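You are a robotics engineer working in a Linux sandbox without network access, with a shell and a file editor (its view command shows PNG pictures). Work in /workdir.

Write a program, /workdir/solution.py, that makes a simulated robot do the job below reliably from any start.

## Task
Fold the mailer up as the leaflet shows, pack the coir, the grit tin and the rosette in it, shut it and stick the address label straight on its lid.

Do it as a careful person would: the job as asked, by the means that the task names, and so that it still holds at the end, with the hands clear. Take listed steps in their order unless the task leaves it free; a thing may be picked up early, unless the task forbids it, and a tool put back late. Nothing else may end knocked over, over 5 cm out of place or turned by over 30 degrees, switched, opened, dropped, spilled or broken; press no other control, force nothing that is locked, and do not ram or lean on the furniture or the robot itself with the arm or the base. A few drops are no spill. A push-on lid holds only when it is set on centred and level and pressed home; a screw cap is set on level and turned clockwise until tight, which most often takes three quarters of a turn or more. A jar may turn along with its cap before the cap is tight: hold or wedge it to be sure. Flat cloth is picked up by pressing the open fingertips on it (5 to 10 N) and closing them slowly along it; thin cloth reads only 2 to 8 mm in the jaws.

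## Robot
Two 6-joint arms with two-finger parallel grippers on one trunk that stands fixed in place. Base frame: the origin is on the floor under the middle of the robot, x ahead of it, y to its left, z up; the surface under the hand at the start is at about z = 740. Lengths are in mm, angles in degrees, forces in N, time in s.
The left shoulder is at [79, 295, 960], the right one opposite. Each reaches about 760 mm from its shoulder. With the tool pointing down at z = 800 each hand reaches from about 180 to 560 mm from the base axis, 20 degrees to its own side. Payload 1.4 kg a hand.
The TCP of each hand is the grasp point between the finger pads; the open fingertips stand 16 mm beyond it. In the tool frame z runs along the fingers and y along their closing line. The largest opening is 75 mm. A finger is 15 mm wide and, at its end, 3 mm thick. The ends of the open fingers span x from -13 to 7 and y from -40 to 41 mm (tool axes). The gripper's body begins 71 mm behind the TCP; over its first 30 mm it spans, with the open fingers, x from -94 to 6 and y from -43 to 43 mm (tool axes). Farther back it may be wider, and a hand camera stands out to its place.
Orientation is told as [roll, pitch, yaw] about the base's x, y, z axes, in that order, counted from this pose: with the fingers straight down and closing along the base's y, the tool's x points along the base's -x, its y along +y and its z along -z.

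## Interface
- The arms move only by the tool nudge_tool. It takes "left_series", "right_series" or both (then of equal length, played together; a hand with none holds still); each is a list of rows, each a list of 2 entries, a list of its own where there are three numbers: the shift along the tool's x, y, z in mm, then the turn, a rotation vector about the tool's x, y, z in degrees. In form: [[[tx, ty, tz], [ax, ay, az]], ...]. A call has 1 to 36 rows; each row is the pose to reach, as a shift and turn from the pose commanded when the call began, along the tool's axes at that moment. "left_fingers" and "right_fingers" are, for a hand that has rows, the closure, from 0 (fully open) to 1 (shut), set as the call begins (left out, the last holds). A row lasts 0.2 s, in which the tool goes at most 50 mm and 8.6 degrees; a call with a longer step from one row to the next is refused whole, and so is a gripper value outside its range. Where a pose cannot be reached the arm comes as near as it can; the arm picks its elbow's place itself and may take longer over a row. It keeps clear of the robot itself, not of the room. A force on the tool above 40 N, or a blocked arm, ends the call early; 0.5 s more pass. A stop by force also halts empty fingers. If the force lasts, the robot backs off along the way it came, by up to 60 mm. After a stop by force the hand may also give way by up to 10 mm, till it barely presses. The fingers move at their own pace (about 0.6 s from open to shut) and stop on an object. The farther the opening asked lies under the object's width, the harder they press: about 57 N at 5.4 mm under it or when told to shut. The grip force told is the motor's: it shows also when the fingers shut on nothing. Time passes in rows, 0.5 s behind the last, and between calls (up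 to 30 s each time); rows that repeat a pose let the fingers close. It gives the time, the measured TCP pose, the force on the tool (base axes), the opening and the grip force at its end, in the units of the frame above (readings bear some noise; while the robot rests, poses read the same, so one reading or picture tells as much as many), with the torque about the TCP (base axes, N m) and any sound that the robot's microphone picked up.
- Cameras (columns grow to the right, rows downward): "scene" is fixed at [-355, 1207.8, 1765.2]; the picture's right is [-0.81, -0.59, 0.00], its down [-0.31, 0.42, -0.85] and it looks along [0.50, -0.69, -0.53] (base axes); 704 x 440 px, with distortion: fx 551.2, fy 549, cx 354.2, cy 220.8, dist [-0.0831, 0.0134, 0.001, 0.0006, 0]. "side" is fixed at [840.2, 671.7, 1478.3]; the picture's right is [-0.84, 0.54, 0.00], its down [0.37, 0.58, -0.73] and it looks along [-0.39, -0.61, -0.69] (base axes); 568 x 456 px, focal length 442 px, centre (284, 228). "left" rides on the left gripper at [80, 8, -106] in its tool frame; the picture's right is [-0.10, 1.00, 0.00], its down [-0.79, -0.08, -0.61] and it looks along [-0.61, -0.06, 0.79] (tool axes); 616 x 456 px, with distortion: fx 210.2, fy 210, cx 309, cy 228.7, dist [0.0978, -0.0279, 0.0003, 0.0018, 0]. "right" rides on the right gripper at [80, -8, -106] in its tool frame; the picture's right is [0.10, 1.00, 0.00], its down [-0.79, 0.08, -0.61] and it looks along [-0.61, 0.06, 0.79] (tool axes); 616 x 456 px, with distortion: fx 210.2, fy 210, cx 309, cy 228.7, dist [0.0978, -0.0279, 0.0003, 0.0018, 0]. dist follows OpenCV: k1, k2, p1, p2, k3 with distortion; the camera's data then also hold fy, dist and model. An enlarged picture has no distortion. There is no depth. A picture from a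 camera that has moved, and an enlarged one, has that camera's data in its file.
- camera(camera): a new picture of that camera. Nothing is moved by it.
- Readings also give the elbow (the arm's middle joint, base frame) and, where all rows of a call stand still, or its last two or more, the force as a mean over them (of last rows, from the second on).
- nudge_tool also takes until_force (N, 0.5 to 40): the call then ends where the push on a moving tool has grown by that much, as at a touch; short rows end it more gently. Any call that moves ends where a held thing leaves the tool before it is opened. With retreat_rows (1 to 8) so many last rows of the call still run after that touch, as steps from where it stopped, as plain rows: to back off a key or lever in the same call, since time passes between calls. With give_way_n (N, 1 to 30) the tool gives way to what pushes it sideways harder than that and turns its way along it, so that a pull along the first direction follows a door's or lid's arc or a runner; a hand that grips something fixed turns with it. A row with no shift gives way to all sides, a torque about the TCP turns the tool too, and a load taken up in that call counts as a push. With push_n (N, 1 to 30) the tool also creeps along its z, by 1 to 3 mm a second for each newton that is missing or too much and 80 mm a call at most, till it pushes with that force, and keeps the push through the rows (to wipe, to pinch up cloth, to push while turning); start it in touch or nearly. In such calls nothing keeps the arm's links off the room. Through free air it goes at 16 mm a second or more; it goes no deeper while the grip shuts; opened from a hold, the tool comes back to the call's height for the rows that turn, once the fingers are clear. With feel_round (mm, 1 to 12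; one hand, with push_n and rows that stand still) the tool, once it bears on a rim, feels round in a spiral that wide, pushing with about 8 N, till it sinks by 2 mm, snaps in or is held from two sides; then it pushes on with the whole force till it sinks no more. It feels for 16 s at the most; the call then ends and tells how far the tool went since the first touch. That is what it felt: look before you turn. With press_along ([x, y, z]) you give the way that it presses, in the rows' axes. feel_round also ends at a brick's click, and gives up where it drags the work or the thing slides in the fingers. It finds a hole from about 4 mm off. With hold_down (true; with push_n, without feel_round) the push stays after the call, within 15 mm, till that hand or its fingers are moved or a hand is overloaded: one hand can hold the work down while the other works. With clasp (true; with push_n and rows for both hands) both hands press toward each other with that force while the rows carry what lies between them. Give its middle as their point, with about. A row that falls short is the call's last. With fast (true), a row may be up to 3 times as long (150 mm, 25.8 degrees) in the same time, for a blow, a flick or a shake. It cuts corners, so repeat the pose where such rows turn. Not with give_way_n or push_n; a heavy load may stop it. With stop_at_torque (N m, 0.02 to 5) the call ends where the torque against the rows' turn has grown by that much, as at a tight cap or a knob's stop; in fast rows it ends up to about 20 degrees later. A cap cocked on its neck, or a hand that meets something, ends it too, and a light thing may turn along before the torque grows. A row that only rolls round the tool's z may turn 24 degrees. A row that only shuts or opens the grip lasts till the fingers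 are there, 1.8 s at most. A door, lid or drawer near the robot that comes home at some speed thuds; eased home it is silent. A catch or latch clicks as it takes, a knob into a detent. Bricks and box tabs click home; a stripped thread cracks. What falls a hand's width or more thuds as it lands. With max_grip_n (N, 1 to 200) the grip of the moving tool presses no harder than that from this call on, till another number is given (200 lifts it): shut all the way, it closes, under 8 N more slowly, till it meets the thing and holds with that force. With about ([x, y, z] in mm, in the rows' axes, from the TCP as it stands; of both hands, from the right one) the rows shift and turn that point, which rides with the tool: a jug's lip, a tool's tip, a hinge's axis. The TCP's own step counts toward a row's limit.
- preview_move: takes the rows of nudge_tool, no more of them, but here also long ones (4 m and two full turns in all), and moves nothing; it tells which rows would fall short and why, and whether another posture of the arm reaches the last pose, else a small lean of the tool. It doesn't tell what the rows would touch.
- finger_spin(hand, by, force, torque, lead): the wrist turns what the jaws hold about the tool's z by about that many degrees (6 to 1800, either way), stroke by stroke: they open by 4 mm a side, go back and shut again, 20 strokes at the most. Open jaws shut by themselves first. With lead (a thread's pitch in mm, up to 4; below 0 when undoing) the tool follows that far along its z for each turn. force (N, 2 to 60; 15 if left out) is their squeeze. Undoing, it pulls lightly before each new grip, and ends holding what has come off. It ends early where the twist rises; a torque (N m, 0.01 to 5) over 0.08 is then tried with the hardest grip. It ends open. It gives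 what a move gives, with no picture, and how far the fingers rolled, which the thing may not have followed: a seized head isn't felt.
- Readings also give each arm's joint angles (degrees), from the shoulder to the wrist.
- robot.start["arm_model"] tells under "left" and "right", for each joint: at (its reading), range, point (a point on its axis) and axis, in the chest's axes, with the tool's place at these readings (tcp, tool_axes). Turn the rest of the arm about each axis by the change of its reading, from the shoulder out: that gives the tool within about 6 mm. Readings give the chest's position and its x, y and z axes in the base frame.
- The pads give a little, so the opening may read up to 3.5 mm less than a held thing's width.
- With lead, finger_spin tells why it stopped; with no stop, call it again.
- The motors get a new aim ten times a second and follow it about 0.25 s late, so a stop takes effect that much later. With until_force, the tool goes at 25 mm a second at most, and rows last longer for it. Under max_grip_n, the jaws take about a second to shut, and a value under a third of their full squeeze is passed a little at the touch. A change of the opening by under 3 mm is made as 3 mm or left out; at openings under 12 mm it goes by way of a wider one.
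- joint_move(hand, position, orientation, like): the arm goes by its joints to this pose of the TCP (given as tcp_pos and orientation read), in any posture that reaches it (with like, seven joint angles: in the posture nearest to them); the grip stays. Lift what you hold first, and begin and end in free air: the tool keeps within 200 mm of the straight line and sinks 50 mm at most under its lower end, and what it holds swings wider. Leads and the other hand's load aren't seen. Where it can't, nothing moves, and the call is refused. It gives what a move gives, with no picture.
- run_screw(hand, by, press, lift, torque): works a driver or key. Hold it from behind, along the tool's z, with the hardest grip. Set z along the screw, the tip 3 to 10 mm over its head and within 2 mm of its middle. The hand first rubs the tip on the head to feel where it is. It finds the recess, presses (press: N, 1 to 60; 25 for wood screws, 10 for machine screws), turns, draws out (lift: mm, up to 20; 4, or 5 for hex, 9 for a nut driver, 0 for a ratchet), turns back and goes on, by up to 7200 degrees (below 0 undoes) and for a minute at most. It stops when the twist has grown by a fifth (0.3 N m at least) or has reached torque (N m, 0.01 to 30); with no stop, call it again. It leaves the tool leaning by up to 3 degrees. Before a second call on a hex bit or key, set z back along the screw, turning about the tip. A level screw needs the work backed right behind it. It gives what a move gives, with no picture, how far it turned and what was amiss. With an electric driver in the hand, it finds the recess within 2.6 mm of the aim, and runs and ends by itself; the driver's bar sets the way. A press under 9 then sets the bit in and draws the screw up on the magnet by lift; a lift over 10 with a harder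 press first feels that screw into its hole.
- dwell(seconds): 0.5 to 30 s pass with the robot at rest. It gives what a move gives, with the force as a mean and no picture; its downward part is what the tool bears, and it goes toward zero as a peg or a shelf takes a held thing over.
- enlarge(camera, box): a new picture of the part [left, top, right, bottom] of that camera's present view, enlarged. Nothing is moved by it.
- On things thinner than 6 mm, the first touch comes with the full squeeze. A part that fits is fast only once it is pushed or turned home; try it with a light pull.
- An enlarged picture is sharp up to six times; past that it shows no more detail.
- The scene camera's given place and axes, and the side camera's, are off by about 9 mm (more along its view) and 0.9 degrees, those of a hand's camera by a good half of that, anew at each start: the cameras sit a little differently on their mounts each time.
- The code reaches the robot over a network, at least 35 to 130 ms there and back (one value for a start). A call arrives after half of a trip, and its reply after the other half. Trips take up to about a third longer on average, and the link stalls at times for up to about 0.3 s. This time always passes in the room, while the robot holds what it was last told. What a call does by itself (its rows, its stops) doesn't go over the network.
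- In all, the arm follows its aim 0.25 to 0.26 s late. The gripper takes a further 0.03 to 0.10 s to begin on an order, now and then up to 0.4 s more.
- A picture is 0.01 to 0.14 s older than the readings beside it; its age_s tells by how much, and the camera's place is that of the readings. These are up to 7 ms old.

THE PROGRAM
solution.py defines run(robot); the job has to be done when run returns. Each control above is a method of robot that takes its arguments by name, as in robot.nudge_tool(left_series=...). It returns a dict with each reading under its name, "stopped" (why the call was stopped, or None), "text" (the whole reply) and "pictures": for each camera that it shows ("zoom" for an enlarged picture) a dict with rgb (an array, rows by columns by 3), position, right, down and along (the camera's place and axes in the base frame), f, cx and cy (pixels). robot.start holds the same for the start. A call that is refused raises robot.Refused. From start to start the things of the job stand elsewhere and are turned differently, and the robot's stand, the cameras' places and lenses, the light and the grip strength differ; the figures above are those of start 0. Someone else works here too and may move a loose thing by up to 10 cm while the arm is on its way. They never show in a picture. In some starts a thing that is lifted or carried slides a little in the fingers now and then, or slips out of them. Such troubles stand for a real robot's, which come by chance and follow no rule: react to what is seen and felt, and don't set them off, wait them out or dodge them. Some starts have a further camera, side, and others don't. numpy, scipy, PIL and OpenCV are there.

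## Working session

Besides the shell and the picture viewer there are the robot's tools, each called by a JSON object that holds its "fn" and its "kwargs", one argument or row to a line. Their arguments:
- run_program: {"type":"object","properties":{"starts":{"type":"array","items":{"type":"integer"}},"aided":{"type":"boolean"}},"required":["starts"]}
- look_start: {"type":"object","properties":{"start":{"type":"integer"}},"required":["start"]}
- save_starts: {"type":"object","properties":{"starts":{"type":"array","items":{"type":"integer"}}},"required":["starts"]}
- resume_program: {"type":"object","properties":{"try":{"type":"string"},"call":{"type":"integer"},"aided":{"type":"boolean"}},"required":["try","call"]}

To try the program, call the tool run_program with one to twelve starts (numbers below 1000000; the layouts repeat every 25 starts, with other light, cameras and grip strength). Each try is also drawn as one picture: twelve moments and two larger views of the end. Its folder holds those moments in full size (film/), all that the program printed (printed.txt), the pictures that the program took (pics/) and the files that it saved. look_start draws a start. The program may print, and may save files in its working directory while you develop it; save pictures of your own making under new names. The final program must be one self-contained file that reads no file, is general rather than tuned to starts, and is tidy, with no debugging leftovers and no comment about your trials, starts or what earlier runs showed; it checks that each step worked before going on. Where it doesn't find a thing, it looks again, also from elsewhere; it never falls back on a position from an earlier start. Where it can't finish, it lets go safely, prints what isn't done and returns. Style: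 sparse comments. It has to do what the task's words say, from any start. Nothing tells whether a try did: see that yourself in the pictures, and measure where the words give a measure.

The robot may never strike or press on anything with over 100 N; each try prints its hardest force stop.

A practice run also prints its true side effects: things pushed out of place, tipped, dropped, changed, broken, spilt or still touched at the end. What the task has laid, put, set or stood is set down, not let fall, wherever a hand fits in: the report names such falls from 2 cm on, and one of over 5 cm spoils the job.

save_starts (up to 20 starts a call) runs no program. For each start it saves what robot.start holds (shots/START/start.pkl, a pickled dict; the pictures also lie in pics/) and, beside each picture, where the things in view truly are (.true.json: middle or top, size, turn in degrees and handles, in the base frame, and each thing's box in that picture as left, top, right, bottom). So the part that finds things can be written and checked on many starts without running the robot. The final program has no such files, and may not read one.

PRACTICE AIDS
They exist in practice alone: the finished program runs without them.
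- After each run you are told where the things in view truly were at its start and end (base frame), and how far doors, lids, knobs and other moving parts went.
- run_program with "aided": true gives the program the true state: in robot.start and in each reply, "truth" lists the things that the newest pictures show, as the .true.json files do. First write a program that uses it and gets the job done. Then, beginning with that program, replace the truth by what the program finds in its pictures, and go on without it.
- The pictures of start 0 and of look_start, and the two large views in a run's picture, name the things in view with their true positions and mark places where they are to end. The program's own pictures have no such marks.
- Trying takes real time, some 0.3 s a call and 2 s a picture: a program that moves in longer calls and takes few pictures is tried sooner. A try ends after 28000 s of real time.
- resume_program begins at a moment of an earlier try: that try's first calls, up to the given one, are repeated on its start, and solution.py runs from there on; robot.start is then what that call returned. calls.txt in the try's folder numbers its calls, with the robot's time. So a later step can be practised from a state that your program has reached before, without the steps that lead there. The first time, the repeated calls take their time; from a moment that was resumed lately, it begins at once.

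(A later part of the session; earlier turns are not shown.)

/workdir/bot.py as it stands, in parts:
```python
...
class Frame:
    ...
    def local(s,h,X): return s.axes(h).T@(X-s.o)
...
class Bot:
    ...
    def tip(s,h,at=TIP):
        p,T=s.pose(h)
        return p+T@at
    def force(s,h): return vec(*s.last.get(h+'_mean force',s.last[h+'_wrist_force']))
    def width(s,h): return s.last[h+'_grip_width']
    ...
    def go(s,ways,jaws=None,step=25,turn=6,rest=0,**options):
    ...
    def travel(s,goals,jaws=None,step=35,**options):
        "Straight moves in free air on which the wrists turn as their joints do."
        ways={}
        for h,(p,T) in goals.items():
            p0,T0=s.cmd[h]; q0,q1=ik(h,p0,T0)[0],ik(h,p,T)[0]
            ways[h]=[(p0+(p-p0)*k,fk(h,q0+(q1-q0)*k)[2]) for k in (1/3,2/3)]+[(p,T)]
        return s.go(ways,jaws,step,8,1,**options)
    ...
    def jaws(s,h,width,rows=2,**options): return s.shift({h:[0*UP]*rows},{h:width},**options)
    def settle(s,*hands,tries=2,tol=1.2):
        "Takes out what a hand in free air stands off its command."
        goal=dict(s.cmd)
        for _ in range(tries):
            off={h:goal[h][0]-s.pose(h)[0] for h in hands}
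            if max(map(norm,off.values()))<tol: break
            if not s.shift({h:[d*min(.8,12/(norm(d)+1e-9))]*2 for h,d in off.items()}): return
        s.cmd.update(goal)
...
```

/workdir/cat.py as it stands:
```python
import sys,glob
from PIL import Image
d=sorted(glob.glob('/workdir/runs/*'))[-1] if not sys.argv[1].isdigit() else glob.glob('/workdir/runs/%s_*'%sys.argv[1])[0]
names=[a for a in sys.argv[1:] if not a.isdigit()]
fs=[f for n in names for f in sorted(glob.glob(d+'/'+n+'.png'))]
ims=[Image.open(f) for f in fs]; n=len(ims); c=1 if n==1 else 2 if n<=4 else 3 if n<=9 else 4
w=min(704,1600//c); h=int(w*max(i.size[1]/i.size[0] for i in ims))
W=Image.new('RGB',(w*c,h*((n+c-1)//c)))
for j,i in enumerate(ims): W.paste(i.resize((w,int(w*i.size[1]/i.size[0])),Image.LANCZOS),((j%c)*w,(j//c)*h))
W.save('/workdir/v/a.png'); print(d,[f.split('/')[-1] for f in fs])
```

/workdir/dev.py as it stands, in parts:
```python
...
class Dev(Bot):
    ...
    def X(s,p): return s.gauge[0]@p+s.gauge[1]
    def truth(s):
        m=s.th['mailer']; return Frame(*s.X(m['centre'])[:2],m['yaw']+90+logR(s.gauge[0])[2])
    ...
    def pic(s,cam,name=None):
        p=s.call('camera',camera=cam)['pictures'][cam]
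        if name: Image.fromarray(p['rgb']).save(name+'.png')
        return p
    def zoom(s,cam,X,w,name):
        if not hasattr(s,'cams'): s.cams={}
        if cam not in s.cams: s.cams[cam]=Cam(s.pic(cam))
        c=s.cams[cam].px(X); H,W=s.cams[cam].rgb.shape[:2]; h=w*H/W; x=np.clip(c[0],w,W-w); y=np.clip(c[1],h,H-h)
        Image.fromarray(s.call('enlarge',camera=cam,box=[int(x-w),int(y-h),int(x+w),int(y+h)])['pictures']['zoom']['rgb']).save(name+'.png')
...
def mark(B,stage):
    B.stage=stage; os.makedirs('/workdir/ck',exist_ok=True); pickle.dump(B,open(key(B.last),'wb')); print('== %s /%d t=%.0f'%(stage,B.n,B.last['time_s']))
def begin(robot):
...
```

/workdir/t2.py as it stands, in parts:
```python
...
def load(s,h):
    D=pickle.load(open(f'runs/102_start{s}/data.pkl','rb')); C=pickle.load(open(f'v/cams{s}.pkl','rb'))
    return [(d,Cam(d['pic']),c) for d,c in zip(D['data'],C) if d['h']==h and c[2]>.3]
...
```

View /workdir/runs/121_start15/film.png

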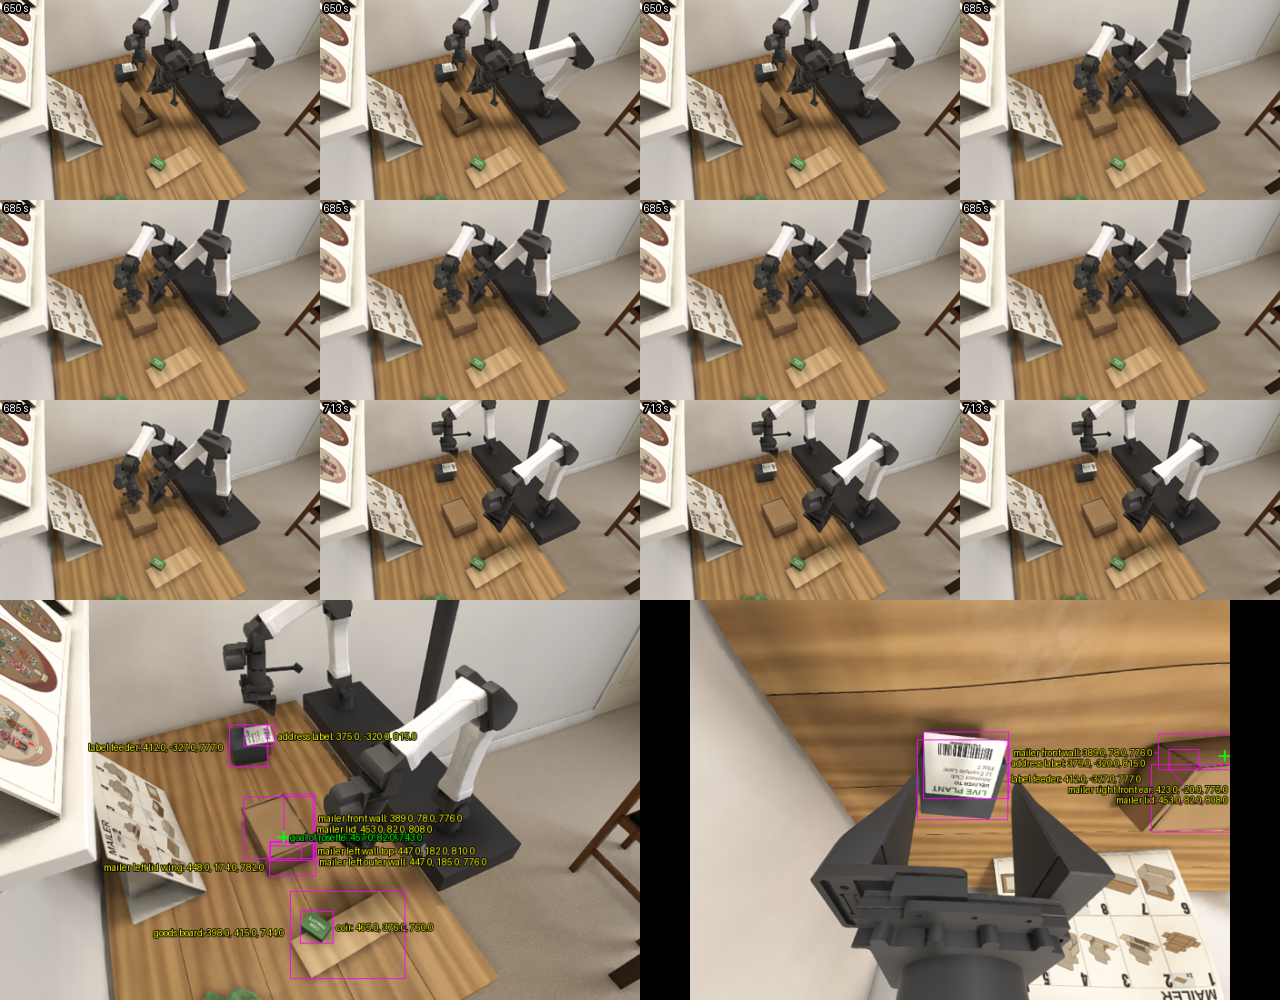

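View /workdir/v/a.png

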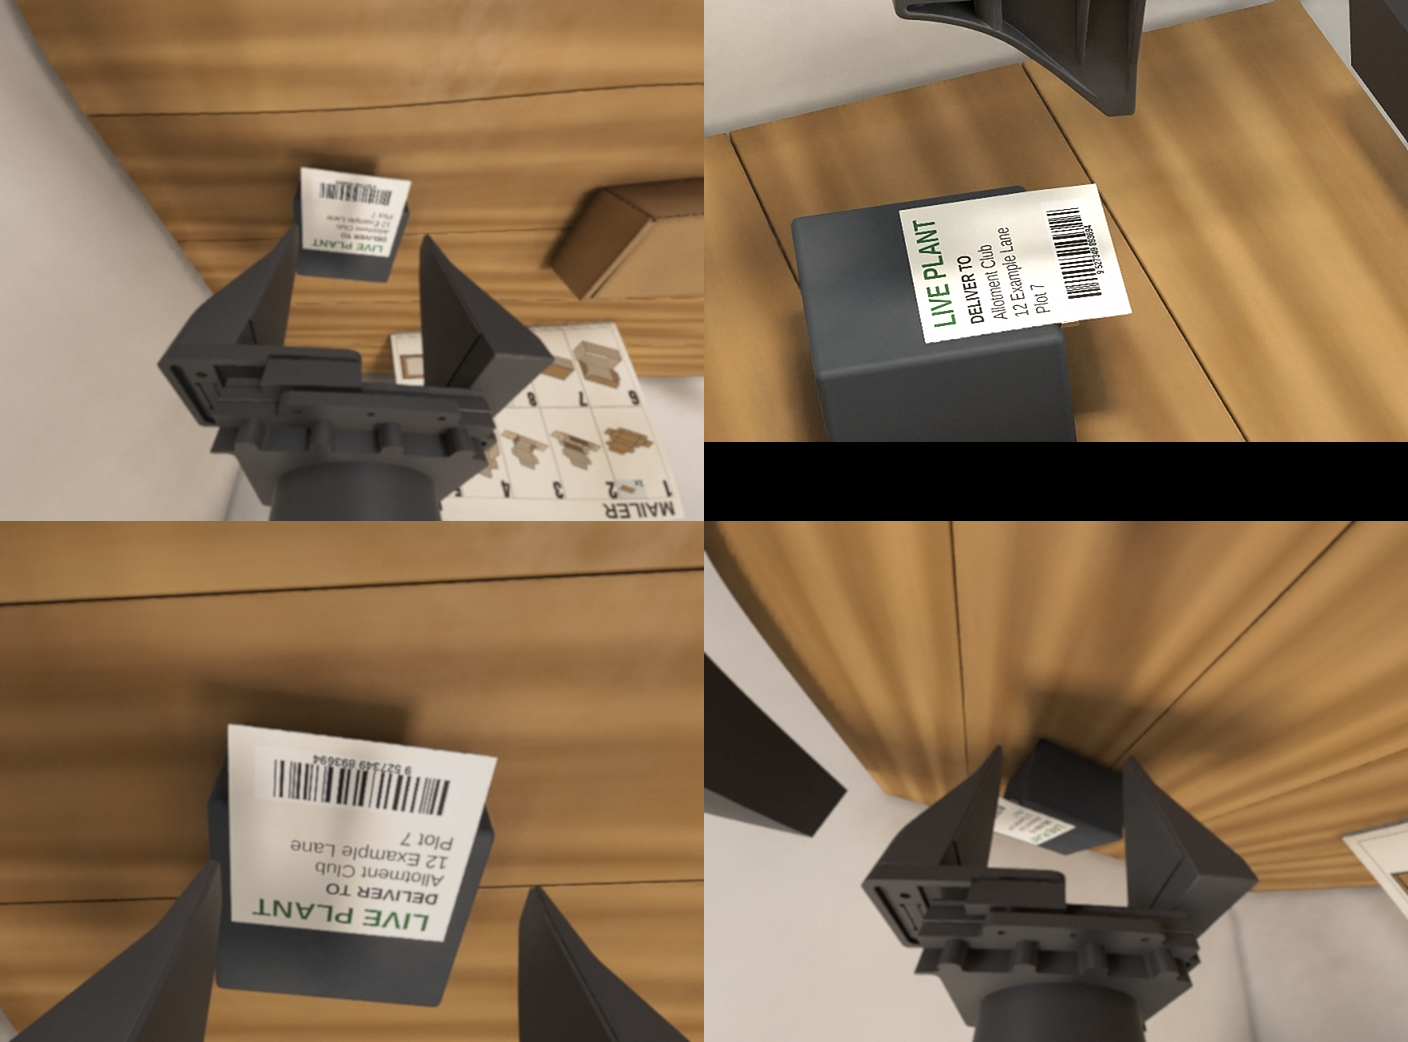

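```bash
cd /workdir && cat > t1.py <<'E'
from job import *
import json,glob
np.set_printoptions(precision=0,suppress=True,linewidth=200)
def things(n):
    out={}
    for f in glob.glob('shots/%d/pics/*.true.json'%n):
        t=json.load(open(f))
        for x in (t if isinstance(t,list) else t['things']): out[x['name']]=x
    return out
if __name__=='__main__':
  for n in range(25):
    th=things(n)
    if 'address label' not in th: print(n,'no label'); continue
    t=th['address label']; F=Frame(*t['centre'][:2],t['yaw']+90); row=[]
    for e in (25,35,45,55):
        ms=[]
        for c in (0,180):
            P=F(R,(-31,0,75),vec(-cd(e),0,sd(e)),c); q,m=ik(R,*P); ms.append(m)
        row.append('%d: %.0f %.0f'%(e,*ms))
    print(n,t['centre'][:2],t['yaw']+90,row,'wristx %.0f'%(F(R,(-31,0,75),vec(-cd(35),0,sd(35)),0)[0][0]-166*cd(35)))
  for x,y,yaw in [(453,82,3),(400,0,0),(450,-50,0),(400,82,0),(400,82,20),(400,82,-20),(450,150,0)]:
    M=Frame(x,y,yaw); row=[]
    for e in (15,25,35,45,55):
        ms=[ik(R,*M(R,(-31,15,72),vec(-cd(e),0,sd(e)),c))[1] for c in (0,180)]
        row.append('%d: %.0f %.0f'%(e,*ms))
    print(x,y,yaw,row)
E
python3 t1.py
```

```text
0 [496.0, -267.0] -18.0 ['25: 31 14', '35: 35 11', '45: 42 9', '55: 51 8'] wristx 318
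1 [383.0, -396.0] 31.0 ['25: -42 24', '35: -40 34', '45: -37 44', '55: -33 48'] wristx 209
2 [353.0, -352.0] -6.0 ['25: -68 -37', '35: -11 -6', '45: -2 1', '55: 8 11'] wristx 173
3 [417.0, -331.0] 20.0 ['25: -2 17', '35: 4 21', '45: 4 27', '55: 3 34'] wristx 239
4 [394.0, -254.0] 29.0 ['25: -20 10', '35: -2 14', '45: 6 20', '55: 9 28'] wristx 219
5 [375.0, -444.0] -29.0 ['25: -10 -22', '35: 4 0', '45: 11 8', '55: 21 18'] wristx 201
6 [437.0, -374.0] -22.0 ['25: 10 -6', '35: 15 8', '45: 23 15', '55: 32 23'] wristx 261
7 [455.0, -295.0] -18.0 ['25: 19 1', '35: 23 11', '45: 30 13', '55: 38 12'] wristx 277
8 [476.0, -360.0] -5.0 ['25: 6 9', '35: 17 19', '45: 25 27', '55: 32 37'] wristx 296
9 [387.0, -243.0] 14.0 ['25: -31 -16', '35: -3 1', '45: 5 8', '55: 15 17'] wristx 208
10 [379.0, -363.0] 8.0 ['25: -33 6', '35: -5 10', '45: 3 16', '55: 12 24'] wristx 199
11 [365.0, -290.0] 11.0 ['25: -67 -14', '35: -10 -2', '45: -2 6', '55: 8 14'] wristx 186
12 [439.0, -302.0] 23.0 ['25: 2 20', '35: 8 24', '45: 6 30', '55: 6 38'] wristx 262
13 [503.0, -289.0] 11.0 ['25: 10 19', '35: 21 28', '45: 24 35', '55: 24 45'] wristx 324
14 [467.0, -310.0] 10.0 ['25: 1 15', '35: 13 21', '45: 20 28', '55: 22 37'] wristx 287
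15 [375.0, -320.0] -10.0 ['25: -18 -50', '35: -1 -7', '45: 6 1', '55: 15 11'] wristx 196
16 [423.0, -392.0] 21.0 ['25: -5 31', '35: -10 35', '45: -12 40', '55: -11 46'] wristx 245
17 [401.0, -362.0] -29.0 ['25: 10 -18', '35: 13 -0', '45: 20 7', '55: 28 12'] wristx 227
18 [375.0, -330.0] 26.0 ['25: -7 17', '35: -10 21', '45: -10 25', '55: -8 31'] wristx 199
19 [445.0, -405.0] -36.0 ['25: 21 4', '35: 26 12', '45: 32 10', '55: 41 10'] wristx 274
20 [507.0, -331.0] -28.0 ['25: 35 13', '35: 39 9', '45: 46 7', '55: 55 6'] wristx 333
21 [378.0, -398.0] -3.0 ['25: -34 4', '35: -4 7', '45: 4 14', '55: 14 22'] wristx 198
22 [390.0, -333.0] -22.0 ['25: 5 -32', '35: 9 -4', '45: 15 4', '55: 23 13'] wristx 214
23 [451.0, -321.0] -10.0 ['25: 7 -3', '35: 15 10', '45: 22 17', '55: 31 27'] wristx 272
24 [450.0, -422.0] 6.0 ['25: 9 26', '35: 9 30', '45: 7 36', '55: 6 45'] wristx 270
453 82 3 ['15: 29 7', '25: 36 -2', '35: 43 -9', '45: 52 -12', '55: 40 -14']
400 0 0 ['15: 24 3', '25: 32 -7', '35: 40 -13', '45: 50 -15', '55: 59 -16']
450 -50 0 ['15: 23 1', '25: 40 5', '35: 47 1', '45: 54 -2', '55: 62 -3']
400 82 0 ['15: 21 -4', '25: 29 -15', '35: 38 -21', '45: 48 -24', '55: 46 -24']
400 82 20 ['15: 23 6', '25: 46 11', '35: 52 7', '45: 59 4', '55: 63 3']
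400 82 -20 ['15: 10 -52', '25: 14 -60', '35: 16 -60', '45: 16 -56', '55: 14 -53']
450 150 0 ['15: 23 -1', '25: 31 -12', '35: 24 -19', '45: 15 -22', '55: 5 -23']
```

```bash
cd /workdir && cat > solution.py <<'E'
import sys; sys.path.insert(0,'/workdir')
from dev import *
from job import *
def run(robot):
    B=begin(robot); M=B.truth()
    t=B.th['address label']; c=B.X(t['centre']); F=Frame(c[0],c[1],t['yaw']+90)
    def s(tag,z=None):
        t=B.th['address label']; print(tag,F.local(R,B.tip(R)).round(),'F',B.force(R).round(),'w%.1f'%B.width(R),'label',F.local(R,B.X(t['centre'])).round(),t['yaw'],t['tilt'],t['foot_top_z'],t['size'],'address label' in B.fresh,B.th['label feeder']['centre'])
        if z: B.zoom('scene',B.tip(R)+F.R@(25,0,0),40,z)
    P=lambda a,z,e=50,back=0: F(R,(a-back*cd(e),0,z+back*sd(e)),vec(-cd(e),0,sd(e)),0)
    B.travel({R:P(-32,75,50,70)},{R:46}); B.settle(R); s('near','a1'); B.pic(R,'b1')
    B.go({R:P(-32,75)},step=10,rest=1); B.settle(R); s('in','a2'); B.pic(R,'b2')
    B.jaws(R,0,rows=4); s('shut','a3')
    mark(B,'pinched')
    B.go({R:P(-29,90)},step=5,rest=1); s('up','a4')
    B.go({R:P(-22,110)},step=5,rest=1); s('up','a5')
    B.go({R:P(-12,135)},step=5,rest=1); s('up','a6')
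    B.go({R:P(-5,160)},step=5,rest=1); s('up','a7')
    B.go({R:P(-5,190)},step=5,rest=1); s('up','a8'); B.pic(R,'b3')
    B.go({R:P(30,190,30)},step=15,rest=1); s('up','a9'); B.pic(R,'b4')
    mark(B,'peeled')
E

```

```text
(no output)
```

{"fn": "resume_program", "kwargs": {
  "try": "121_start15",
  "call": 386,
  "aided": true
}}

```text
start 15: the program ran to its end; ended at 738 s after 25 calls; force stops 1, the hardest at 111 N; side effects: parcel label feed tipped; parcel label is still touched; picture: runs/122_start15/film.png
truly, at the start (base frame, mm): mailer middle [368.0, 19.0, 741.0], turned -91.0 degrees; coir middle [482.0, 425.0, 760.0], turned -83.0 degrees; mailer inside top [372.0, 19.0, 743.0], turned -91.0 degrees; grit tin middle [398.0, 415.0, 760.0], turned -83.0 degrees; rosette middle [315.0, 407.0, 766.0], turned -83.0 degrees; address label middle [375.0, -320.0, 815.0], turned -100.0 degrees; mailer right front ear middle [269.0, -109.0, 741.0], turned to -0.0 degrees (shut 90.0, open 0.0); mailer front wall middle [269.0, 20.0, 741.0], turned to 0.0 degrees (shut 90.0, open 0.0); mailer right outer wall middle [366.0, -119.0, 741.0], turned to 0.0 degrees (shut 90.0, open 0.0); mailer right wall top middle [365.0, -157.0, 741.0], turned to 0.0 degrees (shut 90.0, open 0.0); mailer right inner wall middle [365.0, -194.0, 741.0], turned to 0.0 degrees (shut 90.0, open 0.0); mailer left front ear middle [272.0, 149.0, 741.0], turned to -0.0 degrees (shut 90.0, open 0.0); mailer right back ear middle [463.0, -111.0, 741.0], turned to 0.0 degrees (shut 90.0, open 0.0); mailer back wall middle [466.0, 18.0, 741.0], turned to -0.0 degrees (shut 90.0, open 0.0); mailer left outer wall middle [369.0, 157.0, 741.0], turned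 to 0.0 degrees (shut 90.0, open 0.0); goods board middle [398.0, 415.0, 744.0], turned -83.0 degrees
truly, at the end (base frame, mm): mailer middle [453.0, 82.0, 741.0], turned -87.0 degrees; coir middle [465.0, 376.0, 760.0], turned -60.0 degrees; address label middle [427.0, -322.0, 902.0], turned -98.0 degrees; label feeder middle [396.0, -312.0, 799.0], turned -94.0 degrees; goods board middle [398.0, 415.0, 744.0], turned -83.0 degrees; mailer left wall top middle [447.0, 182.0, 810.0], turned to 91.3 degrees (shut 90.0, open 0.0); mailer left front ear middle [412.0, 180.0, 775.0], turned to 89.6 degrees (shut 90.0, open 0.0); mailer left outer wall middle [447.0, 185.0, 776.0], turned to 89.6 degrees (shut 90.0, open 0.0); mailer left lid wing middle [448.0, 174.0, 782.0], turned to 89.2 degrees (shut 90.0, open 0.0); mailer left inner wall middle [447.0, 178.0, 776.0], turned to 88.1 degrees (shut 90.0, open 0.0); mailer front wall middle [389.0, 78.0, 776.0], turned to 89.3 degrees (shut 90.0, open 0.0); mailer tuck flap middle [392.0, 78.0, 775.0], turned to 88.6 degrees (shut 90.0, open 0.0); mailer lid middle [453.0, 82.0, 808.0], turned to 91.0 degrees (shut 90.0, open 0.0); mailer right wall top middle [459.0, -18.0, 810.0], turned to 93.9 degrees (shut 90.0, open 0.0); mailer right outer wall middle [459.0, -22.0, 776.0], turned to 89.6 degrees (shut 90.0, open 0.0); mailer right inner wall middle [459.0, -15.0, 776.0], turned to 85.5 degrees (shut 90.0, open 0.0)
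truly, parts that move: mailer right front ear turns from 90 (shut) to 0 (open) degrees: -0 at the start, -0 to -0 on the way, -0 at the end; mailer front wall turns from 90 (shut) to 0 (open) degrees: 0 at the start, 0 to 89.3 on the way, 89.3 at the end; mailer right outer wall turns from 90 (shut) to 0 (open) degrees: 0 at the start, 0 to 89.6 on the way, 89.6 at the end; mailer right wall top turns from 90 (shut) to 0 (open) degrees: 0 at the start, 0 to 93.9 on the way, 93.9 at the end; mailer right inner wall turns from 90 (shut) to 0 (open) degrees: 0 at the start, 0 to 85.5 on the way, 85.5 at the end; mailer left front ear turns from 90 (shut) to 0 (open) degrees: -0 at the start, -0 to 89.6 on the way, 89.6 at the end; mailer right back ear turns from 90 (shut) to 0 (open) degrees: 0 at the start, 0 to 0 on the way, 0 at the end; mailer back wall turns from 90 (shut) to 0 (open) degrees: -0 at the start, -0 to 91.1 on the way, 91.1 at the end
```

```bash
cd /workdir && ./lg; python3 cat.py 'a?'
```

```text
near [-77.   0. 128.] F [-4. -0. -2.] w45.8 label [ 0.  0. 75.] -100.0 0 [814.0, 816.0] [100.0, 92.0, 0.0] True [412.0, -327.0, 777.0]
in [-32.   0.  75.] F [-3. -2.  0.] w45.8 label [ 0.  0. 75.] -100.0 0 [814.0, 816.0] [100.0, 92.0, 0.0] True [412.0, -327.0, 777.0]
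    #396 stopped in row 2 (right hand): the force on the tool passed its limit at 111 N (the readings are from after the stop); the command
shut [-28.   6.  82.] F [-6. -1.  5.] w0.3 label [ 1.  1. 86.] -99.0 0 [814.0, 839.0] [100.0, 92.0, 0.0] True [412.0, -327.0, 777.0]
== pinched /397 t=724
up [-30.   1.  87.] F [ 12.  -2. -10.] w0.3 label [-2.  0. 87.] -98.0 0 [814.0, 839.0] [100.0, 92.0, 0.0] True [409.0, -326.0, 777.0]
up [-44.   1.  90.] F [  6.  -1. -20.] w0.3 label [-19.  -1.  88.] -97.0 0 [814.0, 841.0] [100.0, 92.0, 0.0] True [393.0, -320.0, 778.0]
up [-36.   1. 109.] F [  5.   1. -20.] w0.3 label [-13.  -2. 102.] -96.0 11 [823.0, 861.0] [100.0, 92.0, 0.0] True [391.0, -319.0, 788.0]
up [-32.   0. 130.] F [  5.   2. -22.] w0.3 label [-12.  -3. 115.] -95.0 24 [829.0, 881.0] [100.0, 92.0, 0.0] True [383.0, -316.0, 798.0]
up [-42.  -1. 150.] F [  3.   1. -26.] w0.3 label [-26.  -5. 125.] -96.0 47 [828.0, 902.0] [100.0, 92.0, 0.0] True [348.0, -310.0, 810.0]
up [ 25.  -3. 180.] F [-1. -0.  4.] w0.3 label [ 51.  -6. 162.] -98.0 34 [875.0, 929.0] [100.0, 92.0, 0.0] True [396.0, -312.0, 799.0]
== peeled /411 t=738
411 738.2 s camera
/workdir/runs/122_start15 ['a1.png', 'a2.png', 'a3.png', 'a4.png', 'a5.png', 'a6.png', 'a7.png', 'a8.png', 'a9.png']
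```

View /workdir/v/a.png

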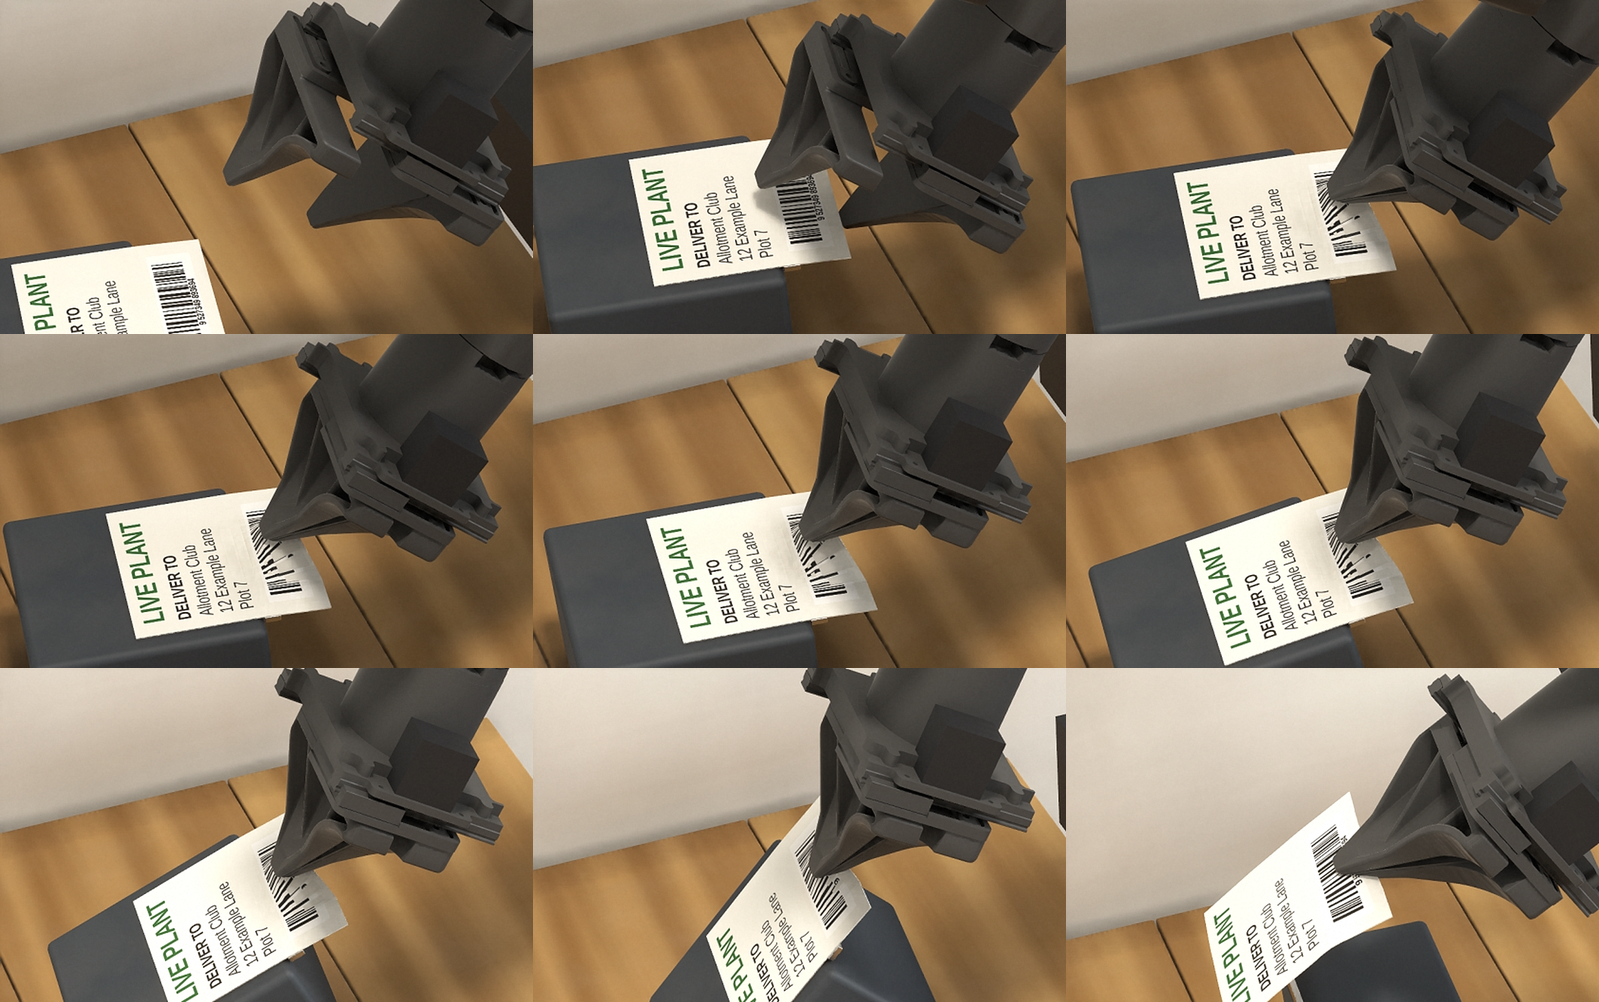

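```bash
cd /workdir && python3 cat.py a2 a3 a8 a9; cp v/a.png v/b.png; python3 cat.py 'b?'; grep -n "stop\|heard" runs/122_start15/printed.txt | head; sed -n 390,399p runs/122_start15/calls.txt
```

```text
/workdir/runs/122_start15 ['a2.png', 'a3.png', 'a8.png', 'a9.png']
/workdir/runs/122_start15 ['b1.png', 'b2.png', 'b3.png', 'b4.png']
390 718.7 s enlarge
391 719.1 s camera
392 721.7 s nudge_tool
393 722.7 s nudge_tool
394 722.9 s enlarge
395 723.2 s camera
396 724.4 s nudge_tool
397 724.5 s enlarge
398 726.0 s nudge_tool
399 726.1 s enlarge
```

View /workdir/v/b.png

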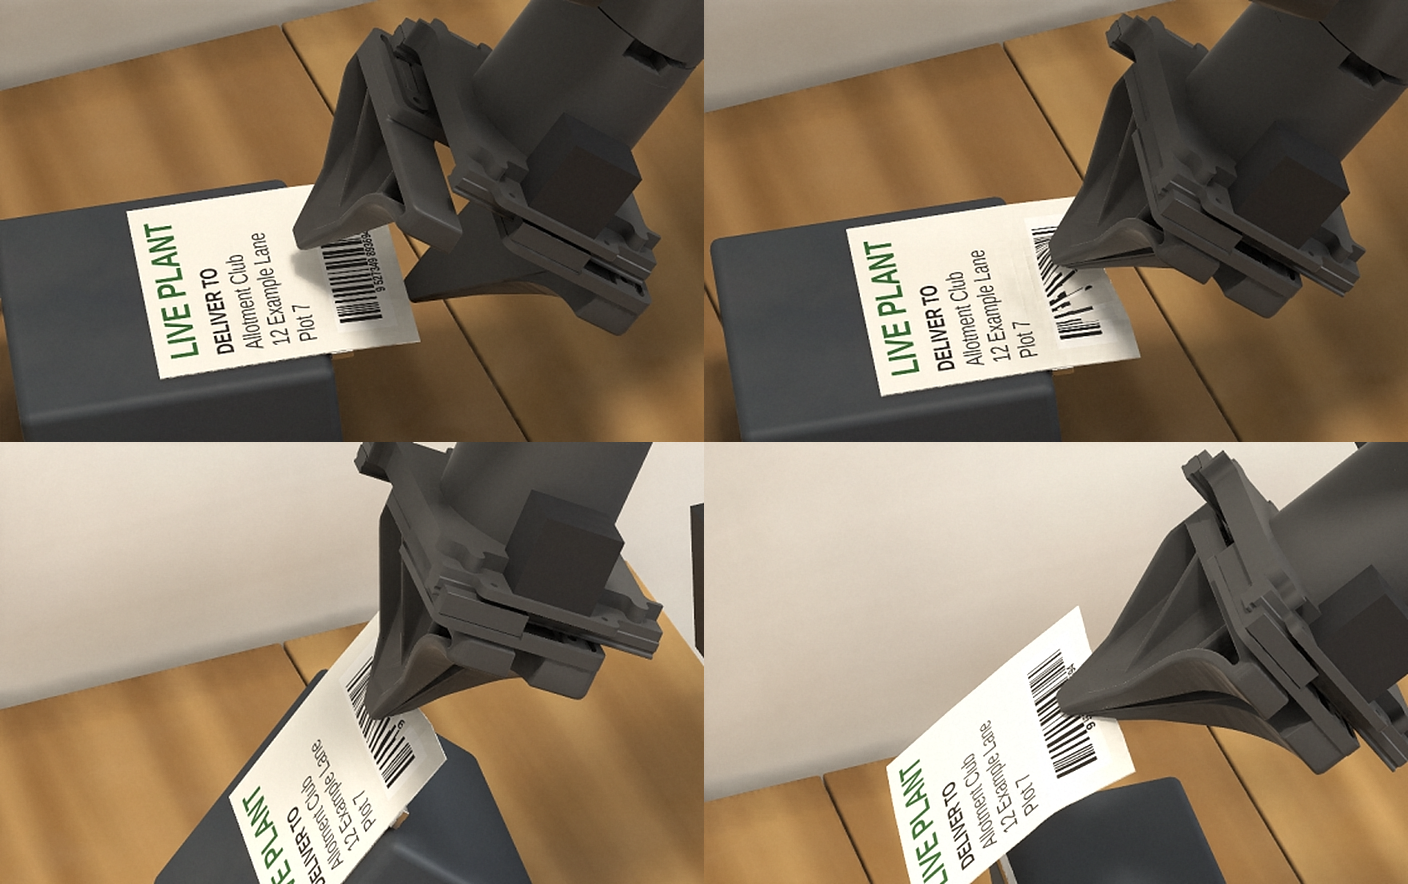

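View /workdir/v/a.png

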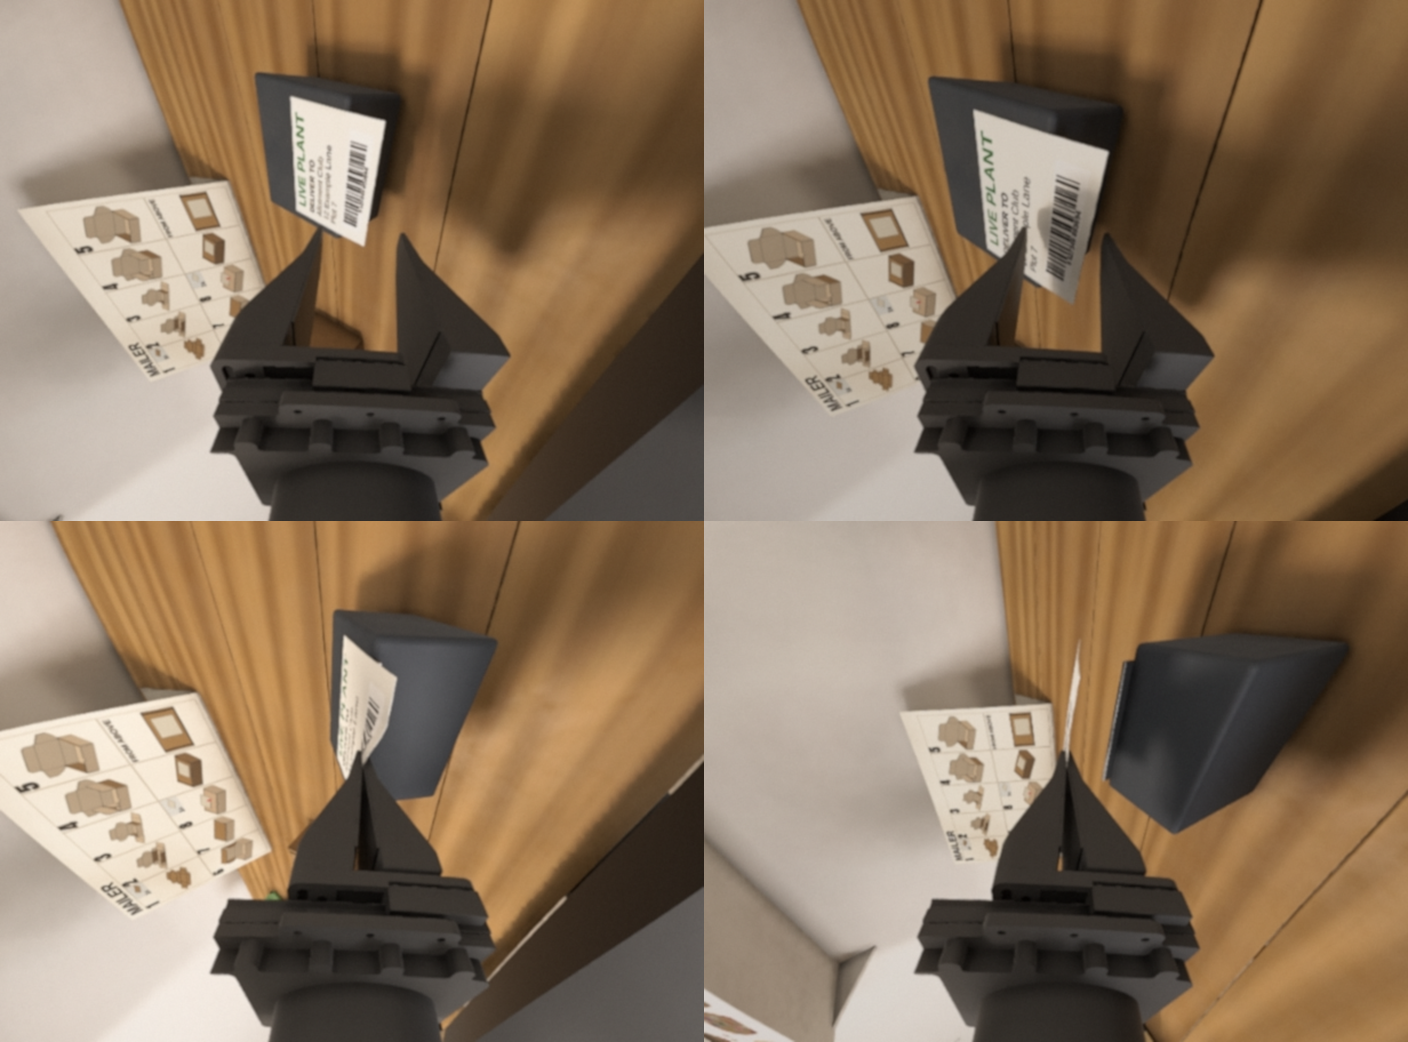

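```bash
cd /workdir && cat > solution.py <<'E'
import sys; sys.path.insert(0,'/workdir')
from dev import *
from job import *
def run(robot):
    B=begin(robot); M=B.truth()
    t=B.th['address label']; c=B.X(t['centre']); F=Frame(c[0],c[1],t['yaw']+90)
    def s(tag,z=None):
        t=B.th['address label']; f=B.th['label feeder']; print(tag,F.local(R,B.tip(R)).round(),'F',B.force(R).round(),'w%.1f'%B.width(R),'label',F.local(R,B.X(t['centre'])).round(),t['yaw'],t['tilt'],t['foot_top_z'],'address label' in B.fresh,f['centre'],f['tilt'])
        if z: B.pic(R,z)
    P=lambda a,z,e=42,back=0: F(R,(a-back*cd(e),0,z+back*sd(e)),vec(-cd(e),0,sd(e)),0)
    B.travel({R:P(-32,75,42,70)},{R:46}); B.settle(R); s('near')
    B.go({R:P(-30,77)},step=10,rest=1); B.settle(R); s('in')
    for w,z in [(32,78),(26,79),(20,81),(14,83)]:
        B.go({R:P(-29,z)},{R:w},rest=2,max_grip_n=8); s(w,'a%d'%(50-w))
    B.go({R:P(-28,85)},{R:0},rest=5,max_grip_n=8); s('shut','a50')
    mark(B,'pinched')
    for i,(a,z,e) in enumerate([(-24,90,50),(-18,95,60),(-10,100,70),(0,106,75),(10,112,80),(20,120,80),(30,135,80),(35,160,80),(35,190,80)]):
        B.go({R:P(a,z,e)},step=4,turn=4,rest=1); s((a,z,e),'b%d'%i)
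    mark(B,'peeled')
E

```

```text
(no output)
```

{"fn": "resume_program", "kwargs": {
  "try": "121_start15",
  "call": 386,
  "aided": true
}}

```text
start 15: the program ran to its end; ended at 751 s after 34 calls; force stops 0; side effects: none; picture: runs/123_start15/film.png
truly, at the start (base frame, mm): mailer middle [368.0, 19.0, 741.0], turned -91.0 degrees; coir middle [482.0, 425.0, 760.0], turned -83.0 degrees; mailer inside top [372.0, 19.0, 743.0], turned -91.0 degrees; grit tin middle [398.0, 415.0, 760.0], turned -83.0 degrees; rosette middle [315.0, 407.0, 766.0], turned -83.0 degrees; address label middle [375.0, -320.0, 815.0], turned -100.0 degrees; mailer right front ear middle [269.0, -109.0, 741.0], turned to -0.0 degrees (shut 90.0, open 0.0); mailer front wall middle [269.0, 20.0, 741.0], turned to 0.0 degrees (shut 90.0, open 0.0); mailer right outer wall middle [366.0, -119.0, 741.0], turned to 0.0 degrees (shut 90.0, open 0.0); mailer right wall top middle [365.0, -157.0, 741.0], turned to 0.0 degrees (shut 90.0, open 0.0); mailer right inner wall middle [365.0, -194.0, 741.0], turned to 0.0 degrees (shut 90.0, open 0.0); mailer left front ear middle [272.0, 149.0, 741.0], turned to -0.0 degrees (shut 90.0, open 0.0); mailer right back ear middle [463.0, -111.0, 741.0], turned to 0.0 degrees (shut 90.0, open 0.0); mailer back wall middle [466.0, 18.0, 741.0], turned to -0.0 degrees (shut 90.0, open 0.0); mailer left outer wall middle [369.0, 157.0, 741.0], turned to 0.0 degrees (shut 90.0, open 0.0); goods board middle [398.0, 415.0, 744.0], turned -83.0 degrees
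truly, at the end (base frame, mm): coir middle [465.0, 376.0, 760.0], turned -60.0 degrees; address label middle [375.0, -320.0, 815.0], turned -100.0 degrees; label feeder middle [412.0, -327.0, 777.0], turned -100.0 degrees; goods board middle [398.0, 415.0, 744.0], turned -83.0 degrees; mailer left wall top middle [447.0, 182.0, 810.0], turned to 91.3 degrees (shut 90.0, open 0.0); mailer left outer wall middle [447.0, 185.0, 776.0], turned to 89.6 degrees (shut 90.0, open 0.0); mailer left lid wing middle [448.0, 174.0, 782.0], turned to 89.2 degrees (shut 90.0, open 0.0); mailer front wall middle [389.0, 78.0, 776.0], turned to 89.3 degrees (shut 90.0, open 0.0); mailer lid middle [453.0, 82.0, 808.0], turned to 91.0 degrees (shut 90.0, open 0.0); mailer right wall top middle [459.0, -18.0, 810.0], turned to 93.9 degrees (shut 90.0, open 0.0); mailer right outer wall middle [459.0, -22.0, 776.0], turned to 89.6 degrees (shut 90.0, open 0.0); mailer back wall middle [516.0, 85.0, 776.0], turned to 91.1 degrees (shut 90.0, open 0.0); mailer right inner wall middle [459.0, -15.0, 776.0], turned to 85.5 degrees (shut 90.0, open 0.0); greenhouse pane board middle [500.0, 330.0, 570.0], turned -90.0 degrees; green t-shirt middle [688.0, 534.0, 772.0], its own corners (two of the hem, then the upper outer ends) [[609.0, 529.0, 741.0], [681.0, 538.0, 741.0], [737.0, 436.0, 741.0], [633.0, 611.0, 741.0]], the middle of its top edge [772.0, 512.0, 745.0], 20% lying open
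truly, parts that move: mailer right front ear turns from 90 (shut) to 0 (open) degrees: -0 at the start, -0 to -0 on the way, -0 at the end; mailer front wall turns from 90 (shut) to 0 (open) degrees: 0 at the start, 0 to 89.3 on the way, 89.3 at the end; mailer right outer wall turns from 90 (shut) to 0 (open) degrees: 0 at the start, 0 to 89.6 on the way, 89.6 at the end; mailer right wall top turns from 90 (shut) to 0 (open) degrees: 0 at the start, 0 to 93.9 on the way, 93.9 at the end; mailer right inner wall turns from 90 (shut) to 0 (open) degrees: 0 at the start, 0 to 85.5 on the way, 85.5 at the end; mailer left front ear turns from 90 (shut) to 0 (open) degrees: -0 at the start, -0 to -0 on the way, -0 at the end; mailer right back ear turns from 90 (shut) to 0 (open) degrees: 0 at the start, 0 to 0 on the way, 0 at the end; mailer back wall turns from 90 (shut) to 0 (open) degrees: -0 at the start, -0 to 91.1 on the way, 91.1 at the end
```

```bash
cd /workdir && ./lg; cat > crop.py <<'E'
import sys,glob
from PIL import Image
d=sorted(glob.glob('/workdir/runs/*'))[-1]
box=tuple(map(int,sys.argv[1].split(','))); fs=[f for n in sys.argv[2:] for f in sorted(glob.glob(d+'/'+n+'.png'))]
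ims=[Image.open(f).crop(box) for f in fs]; n=len(ims); c=min(n,5); w=min(1500//c,2*ims[0].size[0]); h=int(w*ims[0].size[1]/ims[0].size[0])
W=Image.new('RGB',(w*c,h*((n+c-1)//c)))
for j,i in enumerate(ims): W.paste(i.resize((w,h),Image.LANCZOS),((j%c)*w,(j//c)*h))
W.save('/workdir/v/a.png'); print([f.split('/')[-1] for f in fs])
E
python3 crop.py 200,50,420,290 'a*' 'b*'
```

```text
near [-84.  -0. 121.] F [-2. -1.  1.] w45.8 label [ 0.  0. 75.] -100.0 0 [814.0, 816.0] True [412.0, -327.0, 777.0] 0
in [-30.   1.  77.] F [-1.  2.  5.] w45.8 label [ 0.  0. 75.] -100.0 0 [814.0, 816.0] True [412.0, -327.0, 777.0] 0
32 [-27.   0.  79.] F [-0.  1. -5.] w32.5 label [ 0.  0. 75.] -100.0 0 [814.0, 816.0] True [412.0, -327.0, 777.0] 0
26 [-30.   1.  77.] F [ 2.  3. -2.] w25.9 label [ 0.  0. 75.] -100.0 0 [814.0, 816.0] True [412.0, -327.0, 777.0] 0
20 [-31.  -0.  79.] F [-1. -0. -6.] w20.3 label [ 0.  0. 77.] -100.0 0 [814.0, 820.0] True [412.0, -327.0, 777.0] 0
14 [-32.  -0.  79.] F [-2. -1. -6.] w14.7 label [ 0.  0. 79.] -100.0 0 [814.0, 823.0] True [412.0, -327.0, 777.0] 0
shut [-29.   1.  86.] F [-15.   4.   9.] w0.3 label [ 0.  1. 85.] -100.0 0 [814.0, 836.0] True [412.0, -327.0, 777.0] 0
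== pinched /402 t=731
(-24, 90, 50) [-27.   1.  89.] F [-7.  1. -1.] w0.3 label [ 0.  1. 87.] -100.0 0 [814.0, 840.0] True [412.0, -327.0, 777.0] 0
(-18, 95, 60) [-24.   0.  91.] F [-5. -0. -3.] w0.3 label [ 0.  2. 89.] -100.0 0 [814.0, 843.0] True [412.0, -327.0, 777.0] 0
(-10, 100, 70) [-22.   0.  95.] F [-8.  1. -5.] w0.3 label [ 0.  2. 90.] -100.0 0 [814.0, 845.0] True [412.0, -327.0, 777.0] 0
(0, 106, 75) [-19.  -0. 100.] F [-8.  0. -6.] w0.3 label [ 0.  0. 90.] -100.0 0 [814.0, 846.0] True [412.0, -327.0, 777.0] 0
(10, 112, 80) [-13.  -0. 106.] F [-12.   1.  -8.] w0.3 label [ 2.  1. 92.] -100.0 1 [816.0, 849.0] True [412.0, -327.0, 779.0] 1
    #413 stopped in row 5 (right hand): the held thing left the tool; the commanded pose is now the measured one
(20, 120, 80) [ 19.  -2. 120.] F [-0.  0. -0.] w0.0 label [ 0.  0. 75.] -100.0 0 [814.0, 816.0] True [412.0, -327.0, 777.0] 0
(30, 135, 80) [ 31.  -1. 135.] F [-6. -0.  0.] w0.0 label [ 0.  0. 75.] -100.0 0 [814.0, 816.0] True [412.0, -327.0, 777.0] 0
(35, 160, 80) [ 36.  -2. 158.] F [ 1.  1. -4.] w0.0 label [ 0.  0. 75.] -100.0 0 [814.0, 816.0] True [412.0, -327.0, 777.0] 0
(35, 190, 80) [ 36.  -1. 188.] F [ 0.  1. -4.] w0.0 label [ 0.  0. 75.] -100.0 0 [814.0, 816.0] True [412.0, -327.0, 777.0] 0
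== peeled /420 t=750
420 750.5 s camera
['a18.png', 'a24.png', 'a30.png', 'a36.png', 'a50.png', 'b0.png', 'b1.png', 'b2.png', 'b3.png', 'b4.png', 'b5.png', 'b6.png', 'b7.png', 'b8.png']
```

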